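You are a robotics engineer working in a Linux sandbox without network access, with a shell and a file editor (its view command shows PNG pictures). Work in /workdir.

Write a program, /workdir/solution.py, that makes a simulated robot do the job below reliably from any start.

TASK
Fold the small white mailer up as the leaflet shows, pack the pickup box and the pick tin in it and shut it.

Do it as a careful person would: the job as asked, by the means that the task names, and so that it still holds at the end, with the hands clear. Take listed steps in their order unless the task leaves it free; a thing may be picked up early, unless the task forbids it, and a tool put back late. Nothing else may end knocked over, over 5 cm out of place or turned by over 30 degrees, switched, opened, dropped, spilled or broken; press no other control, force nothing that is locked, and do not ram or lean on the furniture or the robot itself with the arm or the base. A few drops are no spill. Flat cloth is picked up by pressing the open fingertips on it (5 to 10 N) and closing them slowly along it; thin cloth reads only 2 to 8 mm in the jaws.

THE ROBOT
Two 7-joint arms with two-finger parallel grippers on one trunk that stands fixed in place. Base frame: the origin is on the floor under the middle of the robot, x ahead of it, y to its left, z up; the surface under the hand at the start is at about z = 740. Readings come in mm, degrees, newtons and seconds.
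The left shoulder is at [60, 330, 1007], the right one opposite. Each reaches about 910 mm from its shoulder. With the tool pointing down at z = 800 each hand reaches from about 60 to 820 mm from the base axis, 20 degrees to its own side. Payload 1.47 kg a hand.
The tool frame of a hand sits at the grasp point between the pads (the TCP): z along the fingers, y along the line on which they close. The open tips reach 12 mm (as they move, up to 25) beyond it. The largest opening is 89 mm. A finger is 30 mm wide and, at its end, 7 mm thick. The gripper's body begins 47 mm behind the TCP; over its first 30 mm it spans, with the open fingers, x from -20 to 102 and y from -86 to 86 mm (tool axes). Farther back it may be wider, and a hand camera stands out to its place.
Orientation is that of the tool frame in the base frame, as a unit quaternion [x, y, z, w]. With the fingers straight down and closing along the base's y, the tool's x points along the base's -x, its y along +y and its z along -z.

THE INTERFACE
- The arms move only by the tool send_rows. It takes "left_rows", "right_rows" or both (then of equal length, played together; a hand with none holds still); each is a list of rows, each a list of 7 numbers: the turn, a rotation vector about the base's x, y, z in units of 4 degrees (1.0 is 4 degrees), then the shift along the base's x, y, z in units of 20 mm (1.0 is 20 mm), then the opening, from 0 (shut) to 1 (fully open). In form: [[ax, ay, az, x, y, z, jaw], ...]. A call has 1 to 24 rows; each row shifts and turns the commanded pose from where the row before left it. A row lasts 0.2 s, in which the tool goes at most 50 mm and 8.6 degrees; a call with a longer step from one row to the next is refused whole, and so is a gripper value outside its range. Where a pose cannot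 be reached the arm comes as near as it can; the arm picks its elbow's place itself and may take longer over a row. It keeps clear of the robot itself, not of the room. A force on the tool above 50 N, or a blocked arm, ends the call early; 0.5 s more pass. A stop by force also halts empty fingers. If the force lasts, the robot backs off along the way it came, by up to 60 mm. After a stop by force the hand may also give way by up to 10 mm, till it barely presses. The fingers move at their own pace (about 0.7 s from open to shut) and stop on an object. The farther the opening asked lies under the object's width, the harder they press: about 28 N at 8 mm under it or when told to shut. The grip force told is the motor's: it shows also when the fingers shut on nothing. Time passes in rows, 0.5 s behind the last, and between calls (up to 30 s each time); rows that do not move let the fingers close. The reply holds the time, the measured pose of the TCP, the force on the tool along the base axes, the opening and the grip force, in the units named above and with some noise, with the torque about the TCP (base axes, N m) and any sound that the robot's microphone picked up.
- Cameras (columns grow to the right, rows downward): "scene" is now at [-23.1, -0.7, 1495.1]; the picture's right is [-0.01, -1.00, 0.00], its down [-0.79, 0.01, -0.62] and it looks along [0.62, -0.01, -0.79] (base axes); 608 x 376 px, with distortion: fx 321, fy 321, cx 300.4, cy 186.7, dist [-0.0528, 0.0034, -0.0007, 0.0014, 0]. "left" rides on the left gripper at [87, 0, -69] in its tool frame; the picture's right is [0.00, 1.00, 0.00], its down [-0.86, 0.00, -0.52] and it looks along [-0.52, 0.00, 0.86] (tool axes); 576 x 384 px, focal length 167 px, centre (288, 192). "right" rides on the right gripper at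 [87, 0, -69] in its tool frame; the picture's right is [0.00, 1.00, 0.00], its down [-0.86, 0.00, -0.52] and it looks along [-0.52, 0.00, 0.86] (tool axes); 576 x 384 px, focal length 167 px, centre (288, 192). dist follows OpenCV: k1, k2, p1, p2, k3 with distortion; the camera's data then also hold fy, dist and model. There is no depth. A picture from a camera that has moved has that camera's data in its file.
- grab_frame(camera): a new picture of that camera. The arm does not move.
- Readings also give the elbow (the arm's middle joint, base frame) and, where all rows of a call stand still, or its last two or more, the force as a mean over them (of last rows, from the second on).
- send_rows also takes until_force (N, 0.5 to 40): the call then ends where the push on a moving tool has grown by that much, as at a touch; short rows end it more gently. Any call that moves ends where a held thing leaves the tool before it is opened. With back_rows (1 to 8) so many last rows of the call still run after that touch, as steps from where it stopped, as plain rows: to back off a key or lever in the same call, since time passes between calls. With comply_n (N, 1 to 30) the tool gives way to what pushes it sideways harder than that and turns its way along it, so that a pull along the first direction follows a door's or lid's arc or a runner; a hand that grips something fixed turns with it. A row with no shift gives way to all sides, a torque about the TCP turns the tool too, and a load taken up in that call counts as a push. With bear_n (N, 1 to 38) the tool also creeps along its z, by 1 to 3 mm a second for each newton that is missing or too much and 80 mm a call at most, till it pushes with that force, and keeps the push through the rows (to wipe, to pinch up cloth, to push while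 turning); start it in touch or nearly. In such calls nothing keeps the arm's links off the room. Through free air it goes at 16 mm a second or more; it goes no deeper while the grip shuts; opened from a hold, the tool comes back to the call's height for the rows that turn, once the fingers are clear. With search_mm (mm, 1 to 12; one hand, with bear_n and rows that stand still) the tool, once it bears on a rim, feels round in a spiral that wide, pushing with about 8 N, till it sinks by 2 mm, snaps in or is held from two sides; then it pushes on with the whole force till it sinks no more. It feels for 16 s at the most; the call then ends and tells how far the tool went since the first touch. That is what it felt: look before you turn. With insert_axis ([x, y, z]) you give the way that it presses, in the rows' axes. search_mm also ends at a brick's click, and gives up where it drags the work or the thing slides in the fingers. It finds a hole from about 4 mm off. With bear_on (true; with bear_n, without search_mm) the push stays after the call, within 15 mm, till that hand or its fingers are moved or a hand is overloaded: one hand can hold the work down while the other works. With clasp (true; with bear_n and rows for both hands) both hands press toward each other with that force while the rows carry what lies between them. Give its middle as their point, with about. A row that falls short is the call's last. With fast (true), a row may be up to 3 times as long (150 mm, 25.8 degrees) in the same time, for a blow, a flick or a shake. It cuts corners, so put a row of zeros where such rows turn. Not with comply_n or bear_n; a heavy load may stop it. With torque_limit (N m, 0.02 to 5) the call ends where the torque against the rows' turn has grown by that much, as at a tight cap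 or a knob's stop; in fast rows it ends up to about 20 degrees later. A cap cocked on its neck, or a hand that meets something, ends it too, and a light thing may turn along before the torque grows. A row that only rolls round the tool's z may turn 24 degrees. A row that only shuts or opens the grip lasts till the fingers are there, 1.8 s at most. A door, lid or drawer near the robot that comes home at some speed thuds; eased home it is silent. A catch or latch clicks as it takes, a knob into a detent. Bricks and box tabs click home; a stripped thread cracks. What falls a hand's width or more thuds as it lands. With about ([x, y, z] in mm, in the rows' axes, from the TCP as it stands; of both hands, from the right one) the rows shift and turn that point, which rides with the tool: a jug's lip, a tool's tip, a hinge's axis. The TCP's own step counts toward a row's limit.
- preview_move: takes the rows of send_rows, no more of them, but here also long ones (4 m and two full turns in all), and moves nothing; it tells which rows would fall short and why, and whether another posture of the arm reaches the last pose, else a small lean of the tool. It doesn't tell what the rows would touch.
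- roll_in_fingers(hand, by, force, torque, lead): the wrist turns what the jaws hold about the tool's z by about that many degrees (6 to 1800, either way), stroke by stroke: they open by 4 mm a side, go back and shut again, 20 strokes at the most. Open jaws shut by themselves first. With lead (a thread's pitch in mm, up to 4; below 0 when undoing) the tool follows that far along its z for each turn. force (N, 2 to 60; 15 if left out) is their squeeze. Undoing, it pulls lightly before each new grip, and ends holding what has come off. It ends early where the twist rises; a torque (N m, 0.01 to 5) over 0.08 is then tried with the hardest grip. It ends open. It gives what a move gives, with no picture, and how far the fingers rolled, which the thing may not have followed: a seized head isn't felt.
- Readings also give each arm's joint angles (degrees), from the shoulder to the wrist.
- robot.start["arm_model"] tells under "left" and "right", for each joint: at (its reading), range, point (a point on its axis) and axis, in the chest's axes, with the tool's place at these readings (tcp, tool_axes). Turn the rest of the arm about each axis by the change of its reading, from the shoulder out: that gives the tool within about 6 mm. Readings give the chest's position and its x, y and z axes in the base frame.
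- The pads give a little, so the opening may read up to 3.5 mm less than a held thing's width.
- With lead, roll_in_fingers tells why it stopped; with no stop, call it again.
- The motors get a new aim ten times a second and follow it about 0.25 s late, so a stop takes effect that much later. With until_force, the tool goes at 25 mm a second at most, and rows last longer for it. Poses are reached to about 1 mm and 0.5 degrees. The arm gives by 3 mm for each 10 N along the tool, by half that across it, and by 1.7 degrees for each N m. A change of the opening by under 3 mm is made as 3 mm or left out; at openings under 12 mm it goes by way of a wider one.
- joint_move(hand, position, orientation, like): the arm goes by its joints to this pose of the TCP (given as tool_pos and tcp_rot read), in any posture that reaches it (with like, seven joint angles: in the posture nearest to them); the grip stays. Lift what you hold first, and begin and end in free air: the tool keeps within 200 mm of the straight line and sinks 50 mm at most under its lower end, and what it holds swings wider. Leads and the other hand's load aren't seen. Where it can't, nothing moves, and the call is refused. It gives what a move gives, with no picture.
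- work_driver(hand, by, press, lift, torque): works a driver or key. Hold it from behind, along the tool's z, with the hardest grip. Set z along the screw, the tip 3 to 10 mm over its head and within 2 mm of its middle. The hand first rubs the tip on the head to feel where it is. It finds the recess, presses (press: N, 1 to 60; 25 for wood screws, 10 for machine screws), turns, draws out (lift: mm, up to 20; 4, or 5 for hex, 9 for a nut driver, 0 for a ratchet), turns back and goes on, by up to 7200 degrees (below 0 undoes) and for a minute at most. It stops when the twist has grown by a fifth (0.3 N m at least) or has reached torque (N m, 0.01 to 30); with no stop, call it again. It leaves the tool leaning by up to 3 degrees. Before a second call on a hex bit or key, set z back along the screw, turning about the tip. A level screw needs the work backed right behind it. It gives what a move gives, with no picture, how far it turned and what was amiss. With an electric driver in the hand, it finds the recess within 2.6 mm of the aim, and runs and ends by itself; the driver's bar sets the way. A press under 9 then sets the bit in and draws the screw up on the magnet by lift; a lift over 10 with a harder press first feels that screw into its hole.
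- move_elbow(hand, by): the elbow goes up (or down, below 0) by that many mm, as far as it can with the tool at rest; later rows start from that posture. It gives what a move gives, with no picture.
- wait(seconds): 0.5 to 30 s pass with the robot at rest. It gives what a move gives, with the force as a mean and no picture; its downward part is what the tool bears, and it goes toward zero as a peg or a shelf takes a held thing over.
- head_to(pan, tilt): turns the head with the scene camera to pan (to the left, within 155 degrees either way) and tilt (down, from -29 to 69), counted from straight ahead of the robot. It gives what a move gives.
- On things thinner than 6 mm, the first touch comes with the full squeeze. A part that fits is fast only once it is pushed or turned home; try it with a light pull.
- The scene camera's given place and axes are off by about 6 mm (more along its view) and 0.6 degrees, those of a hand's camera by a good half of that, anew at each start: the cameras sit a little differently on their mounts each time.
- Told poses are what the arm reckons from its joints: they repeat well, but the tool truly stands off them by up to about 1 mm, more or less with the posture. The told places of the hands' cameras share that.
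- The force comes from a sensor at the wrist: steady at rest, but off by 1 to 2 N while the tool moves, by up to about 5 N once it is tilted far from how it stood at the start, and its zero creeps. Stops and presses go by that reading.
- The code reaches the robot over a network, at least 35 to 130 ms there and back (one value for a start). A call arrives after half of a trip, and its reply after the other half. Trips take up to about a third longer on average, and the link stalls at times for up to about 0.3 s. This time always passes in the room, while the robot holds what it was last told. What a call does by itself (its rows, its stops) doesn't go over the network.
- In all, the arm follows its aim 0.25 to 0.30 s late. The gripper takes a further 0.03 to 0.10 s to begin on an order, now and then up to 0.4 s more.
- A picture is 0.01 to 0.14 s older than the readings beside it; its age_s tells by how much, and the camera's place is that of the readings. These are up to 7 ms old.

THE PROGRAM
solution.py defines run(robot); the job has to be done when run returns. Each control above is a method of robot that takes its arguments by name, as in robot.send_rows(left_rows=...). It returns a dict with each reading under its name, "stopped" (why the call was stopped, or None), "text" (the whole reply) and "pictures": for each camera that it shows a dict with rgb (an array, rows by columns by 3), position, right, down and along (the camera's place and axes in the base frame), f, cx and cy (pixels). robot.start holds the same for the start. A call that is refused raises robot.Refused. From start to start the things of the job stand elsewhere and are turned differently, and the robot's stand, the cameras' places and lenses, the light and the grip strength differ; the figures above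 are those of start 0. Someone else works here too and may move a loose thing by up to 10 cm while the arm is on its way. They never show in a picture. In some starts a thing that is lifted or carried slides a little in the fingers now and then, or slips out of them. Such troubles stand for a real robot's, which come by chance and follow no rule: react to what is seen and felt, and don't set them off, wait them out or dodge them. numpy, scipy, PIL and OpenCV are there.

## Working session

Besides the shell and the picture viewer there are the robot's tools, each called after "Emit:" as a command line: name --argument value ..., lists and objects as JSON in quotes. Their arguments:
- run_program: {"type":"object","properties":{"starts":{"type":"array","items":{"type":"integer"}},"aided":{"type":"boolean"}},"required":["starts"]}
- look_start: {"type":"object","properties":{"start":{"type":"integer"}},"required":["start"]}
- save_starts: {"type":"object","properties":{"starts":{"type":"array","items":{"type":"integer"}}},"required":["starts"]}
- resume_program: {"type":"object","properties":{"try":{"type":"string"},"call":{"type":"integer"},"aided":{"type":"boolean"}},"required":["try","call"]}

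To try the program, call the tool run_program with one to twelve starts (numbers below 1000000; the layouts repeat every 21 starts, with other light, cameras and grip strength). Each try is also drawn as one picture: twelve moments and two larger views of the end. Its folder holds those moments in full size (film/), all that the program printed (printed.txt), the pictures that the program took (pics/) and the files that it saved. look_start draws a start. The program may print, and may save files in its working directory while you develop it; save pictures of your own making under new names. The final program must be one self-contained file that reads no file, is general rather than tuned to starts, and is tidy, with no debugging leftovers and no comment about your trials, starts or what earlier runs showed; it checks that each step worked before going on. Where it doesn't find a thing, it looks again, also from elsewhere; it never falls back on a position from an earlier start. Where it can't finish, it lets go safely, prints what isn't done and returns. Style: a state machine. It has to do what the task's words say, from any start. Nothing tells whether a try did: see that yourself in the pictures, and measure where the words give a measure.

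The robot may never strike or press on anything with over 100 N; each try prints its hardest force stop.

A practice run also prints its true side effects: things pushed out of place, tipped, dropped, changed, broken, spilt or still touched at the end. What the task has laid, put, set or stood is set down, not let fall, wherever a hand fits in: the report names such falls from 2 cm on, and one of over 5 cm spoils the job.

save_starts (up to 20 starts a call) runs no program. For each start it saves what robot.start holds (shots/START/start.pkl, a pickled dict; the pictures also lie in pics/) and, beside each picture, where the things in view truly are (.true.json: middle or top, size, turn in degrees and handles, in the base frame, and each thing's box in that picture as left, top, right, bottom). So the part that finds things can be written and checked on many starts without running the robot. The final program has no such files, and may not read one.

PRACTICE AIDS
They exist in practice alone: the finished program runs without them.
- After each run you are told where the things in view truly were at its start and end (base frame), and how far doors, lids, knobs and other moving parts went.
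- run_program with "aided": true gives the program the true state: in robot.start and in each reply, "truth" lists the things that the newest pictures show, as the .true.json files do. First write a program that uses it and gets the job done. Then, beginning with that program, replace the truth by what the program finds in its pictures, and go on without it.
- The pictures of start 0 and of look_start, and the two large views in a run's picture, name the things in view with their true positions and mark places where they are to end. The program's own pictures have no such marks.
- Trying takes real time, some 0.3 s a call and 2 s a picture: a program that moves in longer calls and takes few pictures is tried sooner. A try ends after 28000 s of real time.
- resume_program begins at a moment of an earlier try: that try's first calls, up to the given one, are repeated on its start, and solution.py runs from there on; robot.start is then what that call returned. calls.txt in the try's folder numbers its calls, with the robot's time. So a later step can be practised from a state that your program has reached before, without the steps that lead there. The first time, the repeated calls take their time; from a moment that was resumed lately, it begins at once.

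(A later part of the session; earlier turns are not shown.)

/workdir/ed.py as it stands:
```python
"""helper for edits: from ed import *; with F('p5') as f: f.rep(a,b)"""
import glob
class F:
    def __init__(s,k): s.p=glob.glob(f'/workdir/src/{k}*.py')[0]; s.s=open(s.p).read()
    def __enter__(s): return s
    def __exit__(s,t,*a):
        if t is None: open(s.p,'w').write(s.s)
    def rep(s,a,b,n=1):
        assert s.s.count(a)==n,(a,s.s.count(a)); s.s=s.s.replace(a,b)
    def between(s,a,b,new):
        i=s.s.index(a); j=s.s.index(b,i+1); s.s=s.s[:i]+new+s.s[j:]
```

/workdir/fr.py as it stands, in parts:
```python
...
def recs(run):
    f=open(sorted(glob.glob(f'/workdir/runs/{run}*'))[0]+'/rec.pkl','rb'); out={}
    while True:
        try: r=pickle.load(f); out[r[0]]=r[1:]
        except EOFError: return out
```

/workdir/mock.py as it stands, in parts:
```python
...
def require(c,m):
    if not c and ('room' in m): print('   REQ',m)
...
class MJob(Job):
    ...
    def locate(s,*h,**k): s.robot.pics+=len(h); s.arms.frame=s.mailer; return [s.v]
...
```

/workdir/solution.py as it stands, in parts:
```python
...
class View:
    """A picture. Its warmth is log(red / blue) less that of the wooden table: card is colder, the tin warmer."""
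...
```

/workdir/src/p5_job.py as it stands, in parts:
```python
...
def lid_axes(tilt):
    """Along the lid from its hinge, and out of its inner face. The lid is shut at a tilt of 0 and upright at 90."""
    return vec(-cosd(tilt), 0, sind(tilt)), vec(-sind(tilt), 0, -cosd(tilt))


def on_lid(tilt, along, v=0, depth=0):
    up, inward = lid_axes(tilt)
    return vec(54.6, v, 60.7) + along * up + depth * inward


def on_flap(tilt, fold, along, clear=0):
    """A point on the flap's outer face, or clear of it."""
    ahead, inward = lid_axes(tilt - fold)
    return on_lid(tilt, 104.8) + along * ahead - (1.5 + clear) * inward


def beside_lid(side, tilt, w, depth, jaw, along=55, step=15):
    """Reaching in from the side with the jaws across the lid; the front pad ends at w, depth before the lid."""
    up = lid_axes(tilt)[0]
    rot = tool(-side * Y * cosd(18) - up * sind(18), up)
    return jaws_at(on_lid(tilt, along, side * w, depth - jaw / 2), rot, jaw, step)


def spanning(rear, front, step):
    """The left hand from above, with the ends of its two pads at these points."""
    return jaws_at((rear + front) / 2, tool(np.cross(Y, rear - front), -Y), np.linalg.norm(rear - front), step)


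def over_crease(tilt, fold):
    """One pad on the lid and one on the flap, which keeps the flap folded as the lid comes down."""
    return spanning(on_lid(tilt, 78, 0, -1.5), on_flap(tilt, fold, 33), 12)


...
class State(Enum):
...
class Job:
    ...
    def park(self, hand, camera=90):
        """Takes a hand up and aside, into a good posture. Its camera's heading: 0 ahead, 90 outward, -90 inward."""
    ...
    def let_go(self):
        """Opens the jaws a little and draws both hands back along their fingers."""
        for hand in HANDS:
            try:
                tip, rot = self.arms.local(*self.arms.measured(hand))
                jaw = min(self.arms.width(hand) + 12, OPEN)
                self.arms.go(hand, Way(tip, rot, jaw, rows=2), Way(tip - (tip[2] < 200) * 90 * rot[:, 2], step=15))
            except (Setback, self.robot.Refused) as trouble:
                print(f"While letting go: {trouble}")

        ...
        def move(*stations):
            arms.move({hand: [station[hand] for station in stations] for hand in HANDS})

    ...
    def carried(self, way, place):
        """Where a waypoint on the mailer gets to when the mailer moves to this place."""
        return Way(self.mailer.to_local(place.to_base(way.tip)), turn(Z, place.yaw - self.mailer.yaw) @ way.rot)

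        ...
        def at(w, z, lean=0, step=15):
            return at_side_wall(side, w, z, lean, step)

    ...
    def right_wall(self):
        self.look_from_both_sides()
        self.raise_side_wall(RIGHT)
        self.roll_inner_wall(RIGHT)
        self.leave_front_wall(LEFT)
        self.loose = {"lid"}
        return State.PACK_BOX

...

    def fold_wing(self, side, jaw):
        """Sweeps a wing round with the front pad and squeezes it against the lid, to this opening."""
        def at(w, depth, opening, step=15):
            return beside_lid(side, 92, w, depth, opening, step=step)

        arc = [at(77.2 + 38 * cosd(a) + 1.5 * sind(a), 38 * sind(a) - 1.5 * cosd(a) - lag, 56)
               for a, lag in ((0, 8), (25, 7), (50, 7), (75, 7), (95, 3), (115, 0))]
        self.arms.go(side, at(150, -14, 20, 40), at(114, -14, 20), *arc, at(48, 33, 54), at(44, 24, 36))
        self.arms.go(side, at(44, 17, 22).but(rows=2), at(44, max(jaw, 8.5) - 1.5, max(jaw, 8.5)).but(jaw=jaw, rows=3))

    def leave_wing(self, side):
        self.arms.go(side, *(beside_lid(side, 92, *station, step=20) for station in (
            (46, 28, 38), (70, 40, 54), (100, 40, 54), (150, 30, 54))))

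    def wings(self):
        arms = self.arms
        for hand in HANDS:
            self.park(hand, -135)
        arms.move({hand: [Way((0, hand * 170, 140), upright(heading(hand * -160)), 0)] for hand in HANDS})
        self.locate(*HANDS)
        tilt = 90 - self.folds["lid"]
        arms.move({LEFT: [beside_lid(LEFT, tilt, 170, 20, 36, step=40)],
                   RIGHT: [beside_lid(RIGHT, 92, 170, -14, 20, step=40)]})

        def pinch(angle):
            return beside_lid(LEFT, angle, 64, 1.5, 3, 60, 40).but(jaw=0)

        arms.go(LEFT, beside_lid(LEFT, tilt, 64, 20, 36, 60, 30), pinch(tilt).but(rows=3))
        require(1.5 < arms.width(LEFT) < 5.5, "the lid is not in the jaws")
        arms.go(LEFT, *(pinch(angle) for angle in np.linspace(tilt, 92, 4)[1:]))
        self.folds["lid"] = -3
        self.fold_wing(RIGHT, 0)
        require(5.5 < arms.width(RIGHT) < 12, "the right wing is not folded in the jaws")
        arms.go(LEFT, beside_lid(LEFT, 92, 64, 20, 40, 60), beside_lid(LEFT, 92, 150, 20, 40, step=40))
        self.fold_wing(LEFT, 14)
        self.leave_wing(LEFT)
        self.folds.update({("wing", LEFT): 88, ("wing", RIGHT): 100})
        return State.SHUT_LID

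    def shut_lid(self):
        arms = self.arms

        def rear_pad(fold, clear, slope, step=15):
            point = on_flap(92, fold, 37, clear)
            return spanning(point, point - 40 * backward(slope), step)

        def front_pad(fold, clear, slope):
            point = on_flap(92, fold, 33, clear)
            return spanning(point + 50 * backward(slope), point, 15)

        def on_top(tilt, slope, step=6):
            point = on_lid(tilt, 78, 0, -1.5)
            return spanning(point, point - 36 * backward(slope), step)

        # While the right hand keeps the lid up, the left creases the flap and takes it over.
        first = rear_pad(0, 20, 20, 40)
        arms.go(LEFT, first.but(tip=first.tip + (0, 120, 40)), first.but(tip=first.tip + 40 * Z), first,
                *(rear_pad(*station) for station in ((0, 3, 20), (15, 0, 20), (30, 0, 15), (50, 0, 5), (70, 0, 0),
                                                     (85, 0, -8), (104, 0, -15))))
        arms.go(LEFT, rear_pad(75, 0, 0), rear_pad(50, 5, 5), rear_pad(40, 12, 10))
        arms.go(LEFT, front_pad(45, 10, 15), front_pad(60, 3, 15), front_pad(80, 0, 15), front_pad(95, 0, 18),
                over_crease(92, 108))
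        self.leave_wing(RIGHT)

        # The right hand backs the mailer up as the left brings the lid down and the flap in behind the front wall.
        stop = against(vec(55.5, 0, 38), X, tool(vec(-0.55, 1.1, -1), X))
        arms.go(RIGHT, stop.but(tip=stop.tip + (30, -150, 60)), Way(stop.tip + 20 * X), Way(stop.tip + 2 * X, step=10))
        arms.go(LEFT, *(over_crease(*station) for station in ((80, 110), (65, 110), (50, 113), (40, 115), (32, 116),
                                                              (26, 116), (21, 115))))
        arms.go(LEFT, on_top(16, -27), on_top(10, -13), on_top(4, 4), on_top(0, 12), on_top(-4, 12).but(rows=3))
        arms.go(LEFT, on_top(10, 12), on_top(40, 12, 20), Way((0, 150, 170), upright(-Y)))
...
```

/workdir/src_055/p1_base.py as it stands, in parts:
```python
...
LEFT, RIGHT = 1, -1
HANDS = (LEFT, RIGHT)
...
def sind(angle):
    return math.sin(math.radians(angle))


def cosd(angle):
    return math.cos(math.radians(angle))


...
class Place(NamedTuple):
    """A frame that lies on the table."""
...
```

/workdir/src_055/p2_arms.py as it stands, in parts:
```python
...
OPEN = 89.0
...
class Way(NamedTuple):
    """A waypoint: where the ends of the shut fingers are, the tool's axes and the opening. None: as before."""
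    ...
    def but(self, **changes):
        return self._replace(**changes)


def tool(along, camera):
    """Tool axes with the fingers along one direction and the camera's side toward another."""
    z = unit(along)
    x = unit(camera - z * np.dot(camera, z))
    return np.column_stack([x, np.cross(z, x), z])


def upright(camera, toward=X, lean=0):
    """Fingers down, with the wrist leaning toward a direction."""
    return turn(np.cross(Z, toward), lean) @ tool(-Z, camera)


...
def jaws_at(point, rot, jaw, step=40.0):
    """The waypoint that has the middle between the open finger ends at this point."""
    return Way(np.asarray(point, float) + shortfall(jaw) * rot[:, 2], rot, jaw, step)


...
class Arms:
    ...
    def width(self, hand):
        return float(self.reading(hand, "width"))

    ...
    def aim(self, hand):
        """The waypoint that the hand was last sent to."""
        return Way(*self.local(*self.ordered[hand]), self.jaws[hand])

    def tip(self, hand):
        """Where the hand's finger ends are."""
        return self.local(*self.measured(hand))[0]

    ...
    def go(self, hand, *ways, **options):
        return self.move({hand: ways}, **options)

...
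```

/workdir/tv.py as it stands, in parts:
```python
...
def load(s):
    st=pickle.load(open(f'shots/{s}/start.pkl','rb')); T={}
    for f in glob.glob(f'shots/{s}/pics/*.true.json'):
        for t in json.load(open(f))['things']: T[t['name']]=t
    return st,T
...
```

Emit:
resume_program --try "055_start0" --call 219 --aided true

```text
start 0: the program ran to its end; ended at 458 s after 39 calls; force stops 0; side effects: pk box lid is still touched; pk box right dust is still touched; picture: runs/057_start0/film.png
truly, at the start (base frame, mm): small white mailer middle [568.0, -66.0, 741.0], turned -94.0 degrees; pickup box middle [579.0, 262.0, 749.0], turned -73.0 degrees; small white mailer inside top [572.0, -66.0, 743.0], turned -94.0 degrees; pick tin middle [594.0, -343.0, 748.0], turned -3.0 degrees; small white mailer right inner wall middle [555.0, -248.0, 741.0], turned to 0.0 degrees (shut 90.0, open 0.0); small white mailer right wall top middle [557.0, -216.0, 741.0], turned to 0.0 degrees (shut 90.0, open 0.0); small white mailer right outer wall middle [560.0, -183.0, 741.0], turned to -0.0 degrees (shut 90.0, open 0.0); small white mailer right front ear middle [478.0, -168.0, 741.0], turned to -0.0 degrees (shut 90.0, open 0.0); small white mailer right back ear middle [642.0, -180.0, 741.0], turned to 0.0 degrees (shut 90.0, open 0.0); small white mailer front wall middle [485.0, -59.0, 741.0], turned to 0.0 degrees (shut 90.0, open 0.0); small white mailer right lid wing middle [726.0, -176.0, 741.0], turned to 0.0 degrees (shut 90.0, open 0.0); small white mailer back wall middle [652.0, -72.0, 741.0], turned to -0.0 degrees (shut 90.0, open 0.0); small white mailer lid middle [733.0, -78.0, 741.0], turned to -0.0 degrees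 (shut 90.0, open 0.0); lamp jewel middle [448.0, -230.0, 585.0], turned -90.0 degrees; small white mailer left front ear middle [494.0, 49.0, 741.0], turned to -0.0 degrees (shut 90.0, open 0.0); amplifier chassis middle [520.0, 455.0, 624.0], turned -90.0 degrees
truly, at the end (base frame, mm): small white mailer middle [514.0, -136.0, 756.0], turned -107.0 degrees; pickup box middle [531.0, -88.0, 762.0], turned 164.0 degrees; small white mailer inside top [518.0, -137.0, 758.0], turned -107.0 degrees; pick tin middle [513.0, -150.0, 767.0], turned 26.0 degrees; small white mailer right lid wing middle [539.0, -192.0, 879.0], turned to 149.7 degrees (shut 90.0, open 0.0); small white mailer lid middle [567.0, -140.0, 872.0], turned to -11.4 degrees (shut 90.0, open 0.0); small white mailer right wall top middle [485.0, -209.0, 822.0], turned to 93.5 degrees (shut 90.0, open 0.0); small white mailer tuck flap middle [575.0, -134.0, 949.0], turned to -0.6 degrees (shut 90.0, open 0.0); small white mailer right back ear middle [516.0, -222.0, 795.0], turned to 89.5 degrees (shut 90.0, open 0.0); small white mailer right inner wall middle [489.0, -209.0, 793.0], turned to 85.8 degrees (shut 90.0, open 0.0); small white mailer right outer wall middle [487.0, -216.0, 794.0], turned to 89.5 degrees (shut 90.0, open 0.0); small white mailer back wall middle [563.0, -147.0, 791.0], turned to 90.7 degrees (shut 90.0, open 0.0); small white mailer left lid wing middle [570.0, -56.0, 866.0], turned to 78.7 degrees (shut 90.0, open 0.0); small white mailer front wall middle [461.0, -117.0, 779.0], turned to 90.1 degrees (shut 90.0, open 0.0); small white mailer left wall top middle [535.0, -47.0, 806.0], turned to 93.2 degrees (shut 90.0, open 0.0); small white mailer left inner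 wall middle [536.0, -55.0, 777.0], turned to 86.1 degrees (shut 90.0, open 0.0)
truly, parts that move: small white mailer right inner wall turns from 90 (shut) to 0 (open) degrees: 0 at the start, 0 to 85.8 on the way, 85.8 at the end; small white mailer right wall top turns from 90 (shut) to 0 (open) degrees: 0 at the start, 0 to 93.5 on the way, 93.5 at the end; small white mailer right outer wall turns from 90 (shut) to 0 (open) degrees: -0 at the start, -0 to 89.5 on the way, 89.5 at the end; small white mailer right front ear turns from 90 (shut) to 0 (open) degrees: -0 at the start, -0 to 89.5 on the way, 89.5 at the end; small white mailer right back ear turns from 90 (shut) to 0 (open) degrees: 0 at the start, 0 to 89.5 on the way, 89.5 at the end; small white mailer front wall turns from 90 (shut) to 0 (open) degrees: 0 at the start, 0 to 90.1 on the way, 90.1 at the end; small white mailer right lid wing turns from 90 (shut) to 0 (open) degrees: 0 at the start, -1.4 to 172 on the way, 149.7 at the end; small white mailer back wall turns from 90 (shut) to 0 (open) degrees: -0 at the start, -0 to 90.8 on the way, 90.7 at the end
call 256 SHUT_LID: the left hand fell short of its aim
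stop before SHUT_LID call 258 t 457.7 L=-11 B=91 F=90 lbe=90 rbe=90 rfe=90 lfe=90 ro=89 li=86 lt=94 lo=90 rw=150 ri=86 rt=94 lw=79
end t 457.7 calls 258 T=-1 L=-11 B=91 F=90 lbe=90 rbe=90 rfe=90 lfe=90 ro=89 li=86 lt=94 lo=90 rw=150 ri=86 rt=94 lw=79
```

```bash
cd /workdir; python3 lg.py 057 WINGS -v | cut -c1-190; python3 - <<'EOF'
exec(open('/workdir/fr.py').read())
R=recs('057')
for n in range(240,259):
    if n in R: print(n,np.round(R[n][2]['left_joint angles']),np.round(R[n][2]['right_joint angles']))
print(np.array(pickle.load(open('shots/0/start.pkl','rb'))['arm_model']['left']['range']).tolist())
EOF
grep -n "" runs/045_start16/solution.py | sed -n '/^[0-9]*:def run/,$p' | cut -d: -f2- | head -80
```

```text
##### 057_start0
===== WINGS after call 238 L=-17 B=89 F=90 lbe=90 rbe=90 rfe=90 lfe=90 ro=89 li=86 lt=94 lo=90 rw=-2 ri=86 rt=94
239 wings:1368>park:922  |L -0,270,251 F-0,-0,0 #
240 wings:1368>park:923 joint_move |l -0,270,250 F0.0,0.0,0 #
241 wings:1368>park:922  |R 0,-270,250 F0.0,1,0 #
242 wings:1368>park:923 joint_move |r -0,-270,250 F0,1,0 #
243 wings:1369  |L -0,170,140 F-0,0,0 |R 0,-171,141 F0,1,0 #
244 locate:884 left #
245 locate:884 right #
   fit ['left', 'right'] 49 496,-52,-2 share 0.65
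   locate: err 1.6,-0.5,-1.0 before 0.3,0.9,-0.3
246 wings:1372  |L 76,170,111 F-0,1,0 w36.0 |R 80,-171,115 F1,2,-1 w20.0 #
247 wings:1378  |L 79,64,115 F-1,1,0 w2.8 # M@492,-50,744,-2,2 box@499,-1,754,179,2 tin@498,-66,753,41,2 L=-22
248 wings:1380  |L 56,65,121 F0,0,1 w3.2 # M@495,-50,742,-2,0 box@501,-1,753,179,0 tin@500,-65,752,41,0 L=-3 B=91
249 wings:1382>fold_wing:1358  |R 50,-45,116 F0,0,-1 w35.5 # M@495,-48,742,-2,0 box@501,1,753,178,0 tin@500,-64,751,41,0 rw=147
250 wings:1382>fold_wing:1359  |R 53,-45,116 F-1,2,-1 w7.5 # M@495,-50,742,-2,0 box@501,-1,753,179,0 tin@500,-66,751,41,0 rw=172
251 wings:1384  |L 56,149,116 F-0,1,0 w40.0 # M@496,-50,742,-2,0 box@502,-1,753,178,0 tin@501,-66,751,41,0 L=-4
252 wings:1385>fold_wing:1358  |L 51,44,116 F-1,2,0 w36.0 # M@497,-51,742,-2,0 tin@500,-66,751,40,0 lw=147
253 wings:1385>fold_wing:1359  |L 52,45,116 F2,1,0 w15.2 # M@495,-49,742,-2,0 box@500,0,753,178,0 tin@499,-65,751,41,0 lw=162
254 wings:1386>leave_wing:1362  |L 54,147,115 F-0,0,0 w53.5 # M@499,-47,742,-5,0 box@506,2,753,176,0 tin@501,-63,751,38,0 lw=79
===== SHUT_LID after call 254 L=-4 B=91 F=90 lbe=90 rbe=90 rfe=90 lfe=90 ro=89 li=86 lt=94 lo=90 rw=172 ri=86 rt=94 lw=79
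255 shut_lid:1407  |L 61,78,248 F-0,0,0 w39.5 # box@506,1,753,176,0 >> left hand out of reach, approached as far as the arm can: row 13 (row 13: the arm is stretched; short by 38 mm and 0 de
256 shut_lid:1407  |L 61,78,231 F-0,0,0 w39.5 #
!!!!! SETBACK the left hand fell short of its aim
257 let_go:932  |L 62,78,231 F-0,0,0 w51.5 #
258 let_go:932  |R 56,-131,144 F1,2,-2 w19.5 # M@514,-136,756,-17,8 box@531,-88,762,164,8 tin@513,-150,767,26,8 rw=150 L=-11
===== SHUT_LID after call 258 L=-11 B=91 F=90 lbe=90 rbe=90 rfe=90 lfe=90 ro=89 li=86 lt=94 lo=90 rw=150 ri=86 rt=94 lw=79
240 [   6.  -15.    9.  124.    2.   71. -121.] [   2.    0.   15.  126.   -0.   54. -162.]
241 [   6.  -15.    9.  124.    2.   71. -121.] [   8.  -18.   -6.  127.   -2.   71. -175.]
242 [   6.  -15.    9.  124.    2.   71. -121.] [  -2.  -18.    3.  127.    1.   71. -134.]
243 [  12.    7.   14.  119.   -2.   54. -134.] [   6.   -0.    8.  128.    0.   52. -144.]
def run(robot):
    b=Bot(robot); b.frame((476,-7,740),0); b.j['right']=0; b.truth(b.last)
    shut(b,1)
    b.path([{'left':(b.cmd('left')[0]+A(0,0,80),)},{'left':(b.cmd('left')[0]+A(0,150,80),),'right':(b.cmd('right')[0]+A(20,-150,80),)}]); look(b); b.snap('left',None); b.last=robot.wait(seconds=5); look(b)Traceback (most recent call last):
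  File "<stdin>", line 4, in <module>
KeyError: 'left_joint angles'
```

```bash
cd /workdir
cut -c1-230 runs/045_start16/printed.txt | tail -22; sed -n '/^def shut/,/^def /p' runs/045_start16/solution.py | cut -c1-220 | head -30; ls runs/045_start16 runs/045_start16/pics | head -40 | tr '\n' ' '
```

```text
   T  M=476,-7,741/0/0 bw=90.7 fw=89.4 l=-2.8 liw=87.1 llw=85.2 low=89.5 lwt=92.2 riw=98.2 rlw=103.5 row=89.6 rwt=81.0 tuck=104.5
   >> stopped in row 4 (left hand): the held thing left the tool; the commanded pose is now the measured one
21 |l -30.2,-0.1,77.4 F-2.6,1.6,1.7 |r 71.8,3.5,34.3 F1.7,-0.3,-0.1 tuck=112.0 l=67.2 llw=88.4 rlw=103.3 M=479,-7,741/0/0
10 |l -38.9,-0.3,71.8 F0.3,0.9,2.2 |r 71.5,3.7,34.0 F0.9,-0.6,-0.5 tuck=99.4 l=78.2 llw=88.7 rlw=103.3 M=477,-7,741/0/0
0 |l -41.1,-0.6,66.1 F-0.1,0.2,3.0 |r 71.4,3.7,34.1 F0.5,-0.5,-0.1 tuck=90.4 l=89.2 llw=88.9 rlw=103.2 M=477,-7,741/0/0
down |l -39.4,-0.7,62.4 F1.6,0.4,5.5 |r 71.4,3.7,34.1 F0.6,-0.3,-0.2 tuck=88.2 l=91.4 llw=89.0 rlw=103.2 M=477,-7,741/0/0
off |l -21.8,-0.1,114.8 F0.2,-0.4,0.1 |r 71.5,3.7,34.1 F0.8,-0.4,-0.3 tuck=88.2 l=91.3 llw=89.0 rlw=103.2 M=477,-7,741/0/0
   T  M=477,-7,741/0/0 bw=91.2 fw=89.2 l=91.3 liw=87.1 llw=89.0 low=89.5 lwt=92.2 riw=98.2 rlw=103.2 row=89.6 rwt=81.0 tuck=88.2
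   T  M=477,-7,741/0/0 bw=91.2 fw=89.2 l=91.3 liw=87.1 llw=89.0 low=89.5 lwt=92.2 riw=98.2 rlw=103.2 row=89.6 rwt=81.0 tuck=88.2
def shut(b,s):
    h=hands(s)[0]; K=('tuck','l','llw','rlw','M')
    for ws in (((80,110),(65,110),(50,112)),((40,113),(32,113)),((27,113),(22,112))):
        b.path([{h:vblock(p,t,s),'mm':12} for p,t in ws]); b.log(f'psi{ws[-1][0]}',H,K)
    def top(p,l):
        P1=lidpt(p,78,0,-1.5); return {h:twotips(P1,P1+62*A(-cosd(l),0,sind(l)),s),'mm':8}
    b.path([top(22,-12),top(20,0),top(10,0)]); b.log('10',H,K)
    b.path([top(0,0),top(-2,0)|{'n':3}]); b.log('down',H,K)
    b.path([top(10,0),top(40,0)|{'mm':20}]); b.log('off',H,K)
def flap(b,s,psi):
def shut(b,s):
    h=hands(s)[0]; K=('tuck','l','llw','rlw','M')
    for ws in (((80,110),(65,110)),((50,112),),((40,113),),((32,113),),((27,113),(22,112))):
        b.path([{h:vblock(p,t,s),'mm':12} for p,t in ws]); b.log(f'psi{ws[-1][0]}',H,K)
        if np.linalg.norm(b.force(h))>20: return
    def top(p,l):
        P1=lidpt(p,78,0,-1.5); return {h:twotips(P1,P1+62*A(-cosd(l),0,sind(l)),s,0),'mm':8}
    b.path([top(22,-12),top(20,0),top(10,0)]); b.log('10',H,K)
    b.path([top(0,0),top(-2,0)|{'n':3}]); b.log('down',H,K)
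    b.path([top(10,0),top(40,0)|{'mm':20}]); b.log('off',H,K)
def flap(b,s,psi):
def shut(b,s):
    h=hands(s)[0]; K=('tuck','l','llw','rlw','M')
    b.path([{h:vblock(p,t,s),'mm':12} for p,t in ((50,113),(40,115),(32,116),(26,116),(21,115))]); b.log('21',H,K)
    def top(p,l):
        P1=lidpt(p,78,0,-1.5); return {h:twotips(P1,P1+36*A(-cosd(l),0,sind(l)),s,0),'mm':6}
    b.path([top(16,-27),top(10,-13)]); b.log('10',H,K)
    b.path([top(4,4),top(0,12)]); b.log('0',H,K)
    b.path([top(-4,12)|{'n':3}]); b.log('down',H,K)
    b.path([top(10,12),top(40,12)|{'mm':20}]); b.log('off',H,K)
runs/045_start16: calls.txt film film.png pics printed.txt rec.pkl solution.py  runs/045_start16/pics: 204_scene.json 204_scene.png 205_left.json 205_left.png 207_scene.json 207_scene.png 
```

View /workdir/runs/045_start16/film.png

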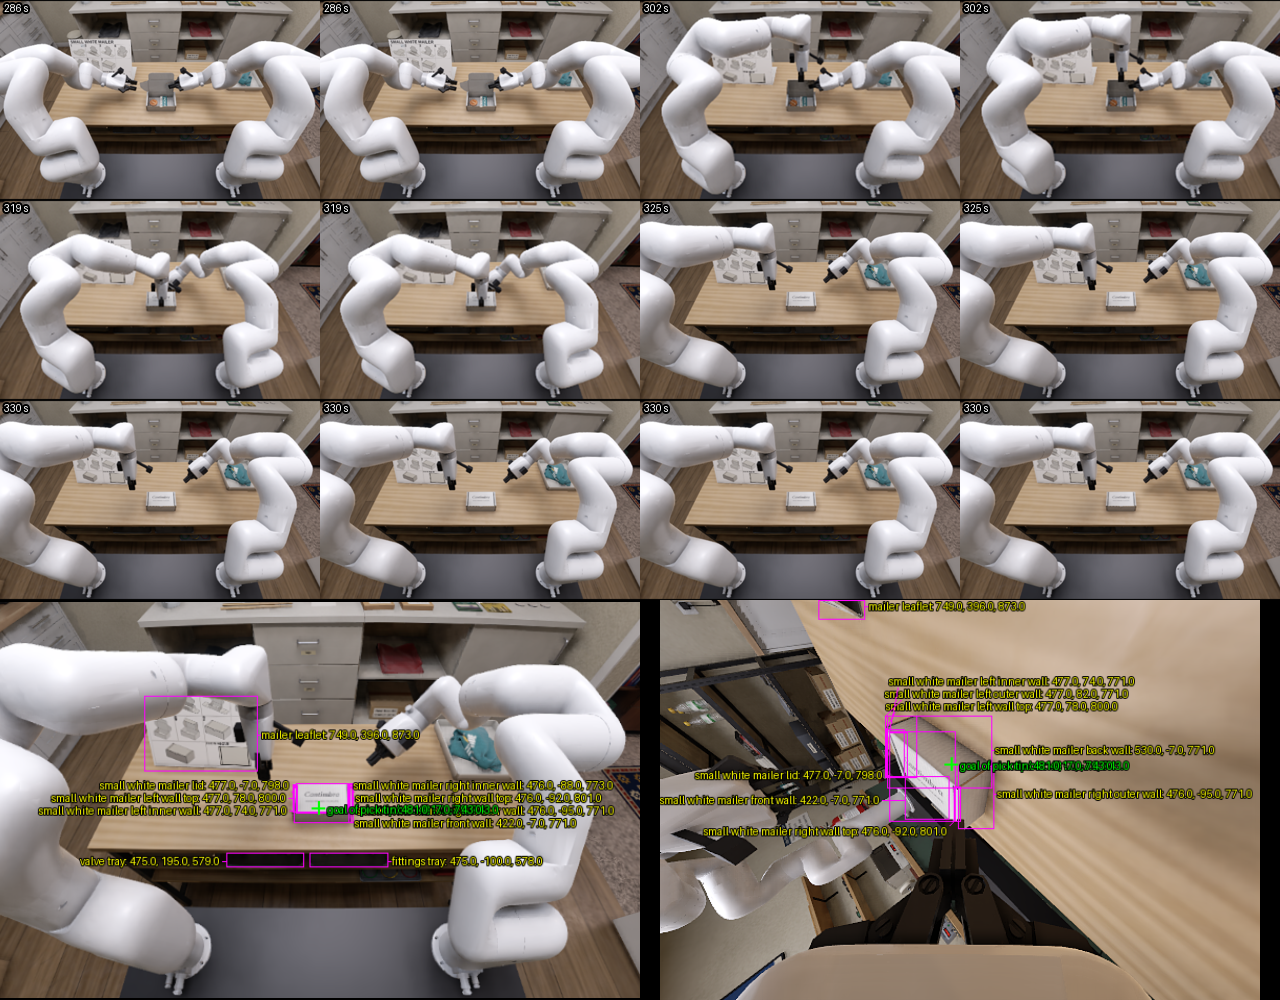

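```bash
cd /workdir && python3 - <<'EOF'
from ed import *
with F('p5') as f:
    f.between("def beside_lid(","def spanning(",'''def beside_lid(side, tilt, w, depth, jaw, swing=0, step=15):
    """Reaching in from the side with the jaws across the lid; the front pad ends at w, depth before the lid.

    The wrist is swung round to the front by swing.
    """
    up, inward = lid_axes(tilt)
    wrist, front = cosd(swing) * side * Y + sind(swing) * inward, cosd(swing) * inward - sind(swing) * side * Y
    rot = tool(-wrist * cosd(18) - up * sind(18), up)
    return jaws_at(on_lid(tilt, 55, side * w, depth) - jaw / 2 * front, rot, jaw, step)


''')
    f.rep("spanning(on_lid(tilt, 78, 0, -1.5), on_flap(tilt, fold, 33), 12)","spanning(on_lid(tilt, np.interp(tilt, (70, 92), (78, 91)), 0, -1.5), on_flap(tilt, fold, 33), 12)")
    f.between("    def leave_wing(","    def shut_lid(",'''    def leave_wing(self, side):
        """Lets the wing spring back slowly, and draws it on to a right angle."""
        self.arms.go(side, *(beside_lid(side, 92, *station) for station in (
            (46, 28, 38), (46, 45, 58), (47, 56, 70), (48, 38, 70, 40), (62, 40, 70, 40, 5), (62, 40, 70, 40),
            (54, 60, 70, 40), (150, 60, 70, 10, 30))))
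        self.folds["wing", side] = 92

    def wings(self):
        arms = self.arms
        for hand in HANDS:
            self.park(hand, -90)
        arms.move({hand: [Way((0, hand * 135, 130), upright(-hand * Y), 0)] for hand in HANDS})
        self.locate(*HANDS)
        tilt = 90 - self.folds["lid"]
        arms.move({LEFT: [beside_lid(LEFT, tilt, 170, 20, 40, step=40)],
                   RIGHT: [beside_lid(RIGHT, 92, 190, -14, 20, step=40)]})

        def pinch(angle):
            return beside_lid(LEFT, angle, 62, 1.5, 3, step=40).but(jaw=0)

        arms.go(LEFT, beside_lid(LEFT, tilt, 62, 20, 40, step=30), pinch(tilt).but(rows=3))
        require(1.5 < arms.width(LEFT) < 5.5, "the lid is not in the jaws")

        # The lid is stood upright, and the mailer is drawn to where the left hand can reach over it.
        goal = Place(min(self.mailer.x, max(self.edge + 62, 480)), float(np.clip(self.mailer.y, 10, 40)))
        arms.move({LEFT: [pinch((tilt + 92) / 2), pinch(92), self.carried(pinch(92), goal).but(step=15)],
                   RIGHT: [Way(), Way(), self.carried(arms.aim(RIGHT), goal)]})
        self.mailer = arms.frame = goal
        self.folds["lid"] = -2
        self.fold_wing(RIGHT)
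        arms.go(LEFT, beside_lid(LEFT, 92, 62, 20, 40), beside_lid(LEFT, 92, 150, 20, 40, step=40))
        self.fold_wing(LEFT)
        self.leave_wing(LEFT)
        return State.SHUT_LID

''')
    f.rep("def fold_wing(self, side, jaw):","def fold_wing(self, side):")
    f.rep("squeezes it against the lid, to this opening.","squeezes it against the lid.")
    f.rep("""at(44, max(jaw, 8.5) - 1.5, max(jaw, 8.5)).but(jaw=jaw, rows=3))
""","""at(44, 6.5, 8).but(jaw=0, rows=3))
        require(5.5 < self.arms.width(side) < 12, "the wing is not folded in the jaws")
""")
    f.between("        first = rear_pad(0, 20, 20, 40)","        self.leave_wing(RIGHT)",'''        first = rear_pad(0, 20, 0, 40)
        arms.go(LEFT, Way(first.tip + (-40, 170, 0)), first.but(tip=first.tip + 120 * Y), first,
                *(rear_pad(*station) for station in ((0, 3, 0), (15, 0, 0), (30, 0, 0), (50, 0, 0), (70, 0, 0),
                                                     (85, 0, -8), (104, 0, -15))))
        arms.go(LEFT, rear_pad(75, 0, 0), rear_pad(50, 5, 5), rear_pad(40, 14, 8))
        arms.go(LEFT, front_pad(45, 12, 8), front_pad(60, 4, 8), front_pad(80, 0, 8), front_pad(95, 0, 8),
                over_crease(92, 108))
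''')
    f.rep("""        self.loose = {"lid"}
""","""        self.folds["lid"], self.loose = -17, {"lid"}
""")
    f.rep("jaw = min(self.arms.width(hand) + 12, OPEN)","jaw = np.clip(self.arms.width(hand) + 12, 70 * (tip[2] > 90), OPEN)")
EOF
sed -n 1,200p mock.py
```

```text
"""kinematic mock: python errors, reach, joint limits, arm-arm distance"""
import os,sys,glob,pickle,json,traceback
src=''.join(open(f).read() for f in sorted(glob.glob('/workdir/src/p*.py')))
open('/tmp/mock_src.py','w').write(src)
exec(compile(src,'/tmp/mock_src.py','exec'))
np.set_printoptions(precision=0,suppress=True,linewidth=200)
def load(s):
    st=pickle.load(open(f'/workdir/shots/{s}/start.pkl','rb')); T={}
    for f in glob.glob(f'/workdir/shots/{s}/pics/*.true.json'):
        for t in json.load(open(f))['things']: T[t['name']]=t
    return st,T
def seg(p,q,r,s):
    a=np.linspace(p,q,8)[:,None]; b=np.linspace(r,s,8)[None]
    return np.linalg.norm(a-b,axis=2).min()
class Mock:
    class Refused(Exception): pass
    def __init__(s,st):
        s.start=st; s.ch={h:Chain(st,h) for h in HANDS}; s.q={h:np.array(st[NAME[h]+'_joint angles']) for h in HANDS}
        s.p={h:np.array(st[NAME[h]+'_tool_pos']) for h in HANDS}; s.R={h:Rotation.from_quat(st[NAME[h]+'_tcp_rot']).as_matrix() for h in HANDS}
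        s.w={h:89 for h in HANDS}; s.t=0; s.bad={}; s.calls=0; s.pics=0; s.trace=[]
    def where(s): return '>'.join([f'{f.name}:{f.lineno}' for f in traceback.extract_stack() if f.name in Job.__dict__ and f.name not in('run','step')][:2])
    def flag(s,k,v):
        k=(s.where(),k); s.bad[k]=max(s.bad.get(k,0),v)
    def ik(s,h):
        c=s.ch[h]; q=s.q[h].copy()
        for k in range(25):
            at,R,P,A=c.forward(q); e=np.r_[(s.p[h]-at)/300,cv2.Rodrigues(s.R[h]@R.T)[0].ravel()]
            if np.abs(e).max()<1e-3: break
            J=np.vstack([np.cross(A,at-P).T/300,A.T]); d=J.T@np.linalg.solve(J@J.T+1e-3*np.eye(6),e)
            q=np.clip(q+np.degrees(d*min(1,.3/np.abs(d).max())),c.range[:,0],c.range[:,1])
        err=np.linalg.norm(e)*300
        if err>3:
            s.flag(NAME[h]+' reach',err)
            if VERB: print('     reach',s.where(),NAME[h],q,'%.0f'%err)
        if np.abs(q-s.q[h]).max()>28: s.flag(NAME[h]+' jump',np.abs(q-s.q[h]).max())
        s.q[h]=q
    def reply(s):
        r=dict(stopped=None,text='',time_s=s.t); s.calls+=1
        for h in HANDS:
            n=NAME[h]; r.update({n+'_tool_pos':s.p[h].tolist(),n+'_tcp_rot':Rotation.from_matrix(s.R[h]).as_quat().tolist(),n+'_contact_force':[0,0,0],n+'_moment':[0,0,0],n+'_width':s.w[h],n+'_joint angles':s.q[h].tolist()})
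        return r
    def gap(s):
        L={}
        for h in HANDS:
            at,R,P,A=s.ch[h].forward(s.q[h]); L[h]=[(P[1],P[3],55),(P[3],P[5],50),(P[5],at-160*R[:,2],45),(at-160*R[:,2],at-70*R[:,2],42),(at+R@vec(30,0,-85),at+R@vec(95,0,-85),16)]
        g=min(seg(a[0],a[1],b[0],b[1])-a[2]-b[2] for a in L[1] for b in L[-1])
        if g<10: s.flag('arms close (10-gap)',10-g)
    def send_rows(s,left_rows=None,right_rows=None,**o):
        rows={LEFT:left_rows,RIGHT:right_rows}; n=len(left_rows or right_rows); assert n<=24
        if left_rows and right_rows: assert len(left_rows)==len(right_rows)
        for k in range(n):
            for h in HANDS:
                if rows[h]:
                    r=np.array(rows[h][k])
                    if np.linalg.norm(r[3:6])*20>50 or np.linalg.norm(r[:3])*4>8.6: s.flag('LONG ROW',np.linalg.norm(r[3:6])*20)
                    s.p[h]=s.p[h]+r[3:6]*20; s.R[h]=cv2.Rodrigues(np.radians(r[:3]*4))[0]@s.R[h]; s.w[h]=r[6]*89; s.ik(h)
            s.gap(); s.trace.append((s.where(),{h:(s.p[h].copy(),s.R[h].copy(),s.w[h]) for h in HANDS}))
        s.t+=.2*n+.6
        if VERB and os.environ.get('J'): print('  ',s.where(),*[s.q[h] for h in HANDS if rows[h]])
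        return s.reply()
    def joint_move(s,hand,position,orientation,like):
        h=LEFT if hand=='left' else RIGHT; s.t+=1+np.abs(s.q[h]-like).max()/45; s.p[h]=np.array(position); s.R[h]=Rotation.from_quat(orientation).as_matrix(); s.q[h]=np.array(like); s.ik(h)
        if VERB: print('   joint_move',hand,s.where(),s.q[h])
        return s.reply()
    def head_to(s,**k): return s.reply()
    def grab_frame(s,camera): s.pics+=1; return dict(pictures={camera:s.start['pictures']['scene']})
def require(c,m):
    if not c and ('room' in m): print('   REQ',m)
VERB=len(sys.argv)==2
class MJob(Job):
    def view(s,c):
        s.robot.pics+=1
        if not hasattr(s,'v'): s.v=View('scene',s.robot.start['pictures']['scene'],s.mounts)
        return s.v
    def locate(s,*h,**k): s.robot.pics+=len(h); s.arms.frame=s.mailer; return [s.v]
    def bare(s,*a): return True
    def find(s,item,views):
        return s.items.get(item) or Place(*T[item.name]['centre'][:2],T[item.name]['yaw']*(item is BOX))
    def step(s):
        if VERB: print(s.state.name,'t %.0f'%s.robot.t)
        return super().step()
    def set_down(s,h,item,pt):
        if s.state.value<State.PACK_BOX.value: print('   moved',item.name,'in',s.state.name,'to',np.array(s.arms.frame))
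        return super().set_down(h,item,pt)
def fit(views,faces,tint,place,calibrate=False,**k):
    if len(faces)>30: m=T['small white mailer']; return Place(*m['centre'][:2],wrap(m['yaw']+90)),1
    return place,1
View.share_of=lambda *a:1
if __name__=='__main__':
  for s in map(int,sys.argv[1:]) if len(sys.argv)>1 else range(21):
    st,T=load(s); r=Mock(st); j=MJob(r); j.run()
    print('start',s,'edge',j.edge,'turned',np.array(j.layout.turned),'square',np.array(j.layout.square),'t %.0f calls %d pics %d'%(r.t,r.calls,r.pics))
    for k,v in r.bad.items(): print('     ',*k,'%.0f'%v)
```

```bash
cd /workdir; ls; wc -l src/*.py; cat build.py
```

```text
build.py
cal.py
cal2.py
cal3.py
chk.py
cmp.py
e1.py
e2.py
ed.py
ev.py
fitc.py
fr.py
geo.py
h1.py
h2.py
h3.py
js.py
kin.py
lg.py
lib.py
mk.py
mock.py
mont.py
ortho.py
overlay.py
pics
rec.py
runs
shots
show.py
solution.py
src
src_048
src_055
start0
t.py
t2.py
t3.py
t4.py
t5.py
tab.py
top.py
tv.py
v
vf.py
  172 src/p1_base.py
  229 src/p2_arms.py
  223 src/p3_eyes.py
  107 src/p4_plan.py
  714 src/p5_job.py
 1445 total
"""build.py [final] [from=RUN:STATE[:call]] [stop=STATE] [sb=N] [hook=file]"""
import sys,glob,re
o=dict(a.split('=') if '=' in a else (a,1) for a in sys.argv[1:])
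src=''.join(open(f).read() for f in sorted(glob.glob('/workdir/src/p*.py')))
if 'final' not in o:
    res=None
    if 'from' in o:
      res=[]
      for spec in o['from'].split(','):
        r,st,*c=spec.split(':')
        for d in glob.glob(f'/workdir/runs/{r}*'):
          for f in sorted(glob.glob(d+f'/st_{int(c[0]):03d}_{st}.b64' if c else d+f'/st_*_{st}.b64'))[:1]:
            res.append(open(f).read()); print('resume: try',d.split('/')[-1],'call',int(re.search(r'/st_(\d+)',f)[1]))
    src+=open('/workdir/overlay.py').read()+f"\nHOOK=None\nRESUME={res!r}\nSTOP_AT={o.get('stop')!r}\nTRUTH={'truth' in o}\nMAX_SETBACKS={int(o.get('sb',0))}\n"
    if 'hook' in o: src+=open(o['hook']).read()
open(o.get('out','/workdir/solution.py'),'w').write(src)
compile(src,'solution.py','exec')
```

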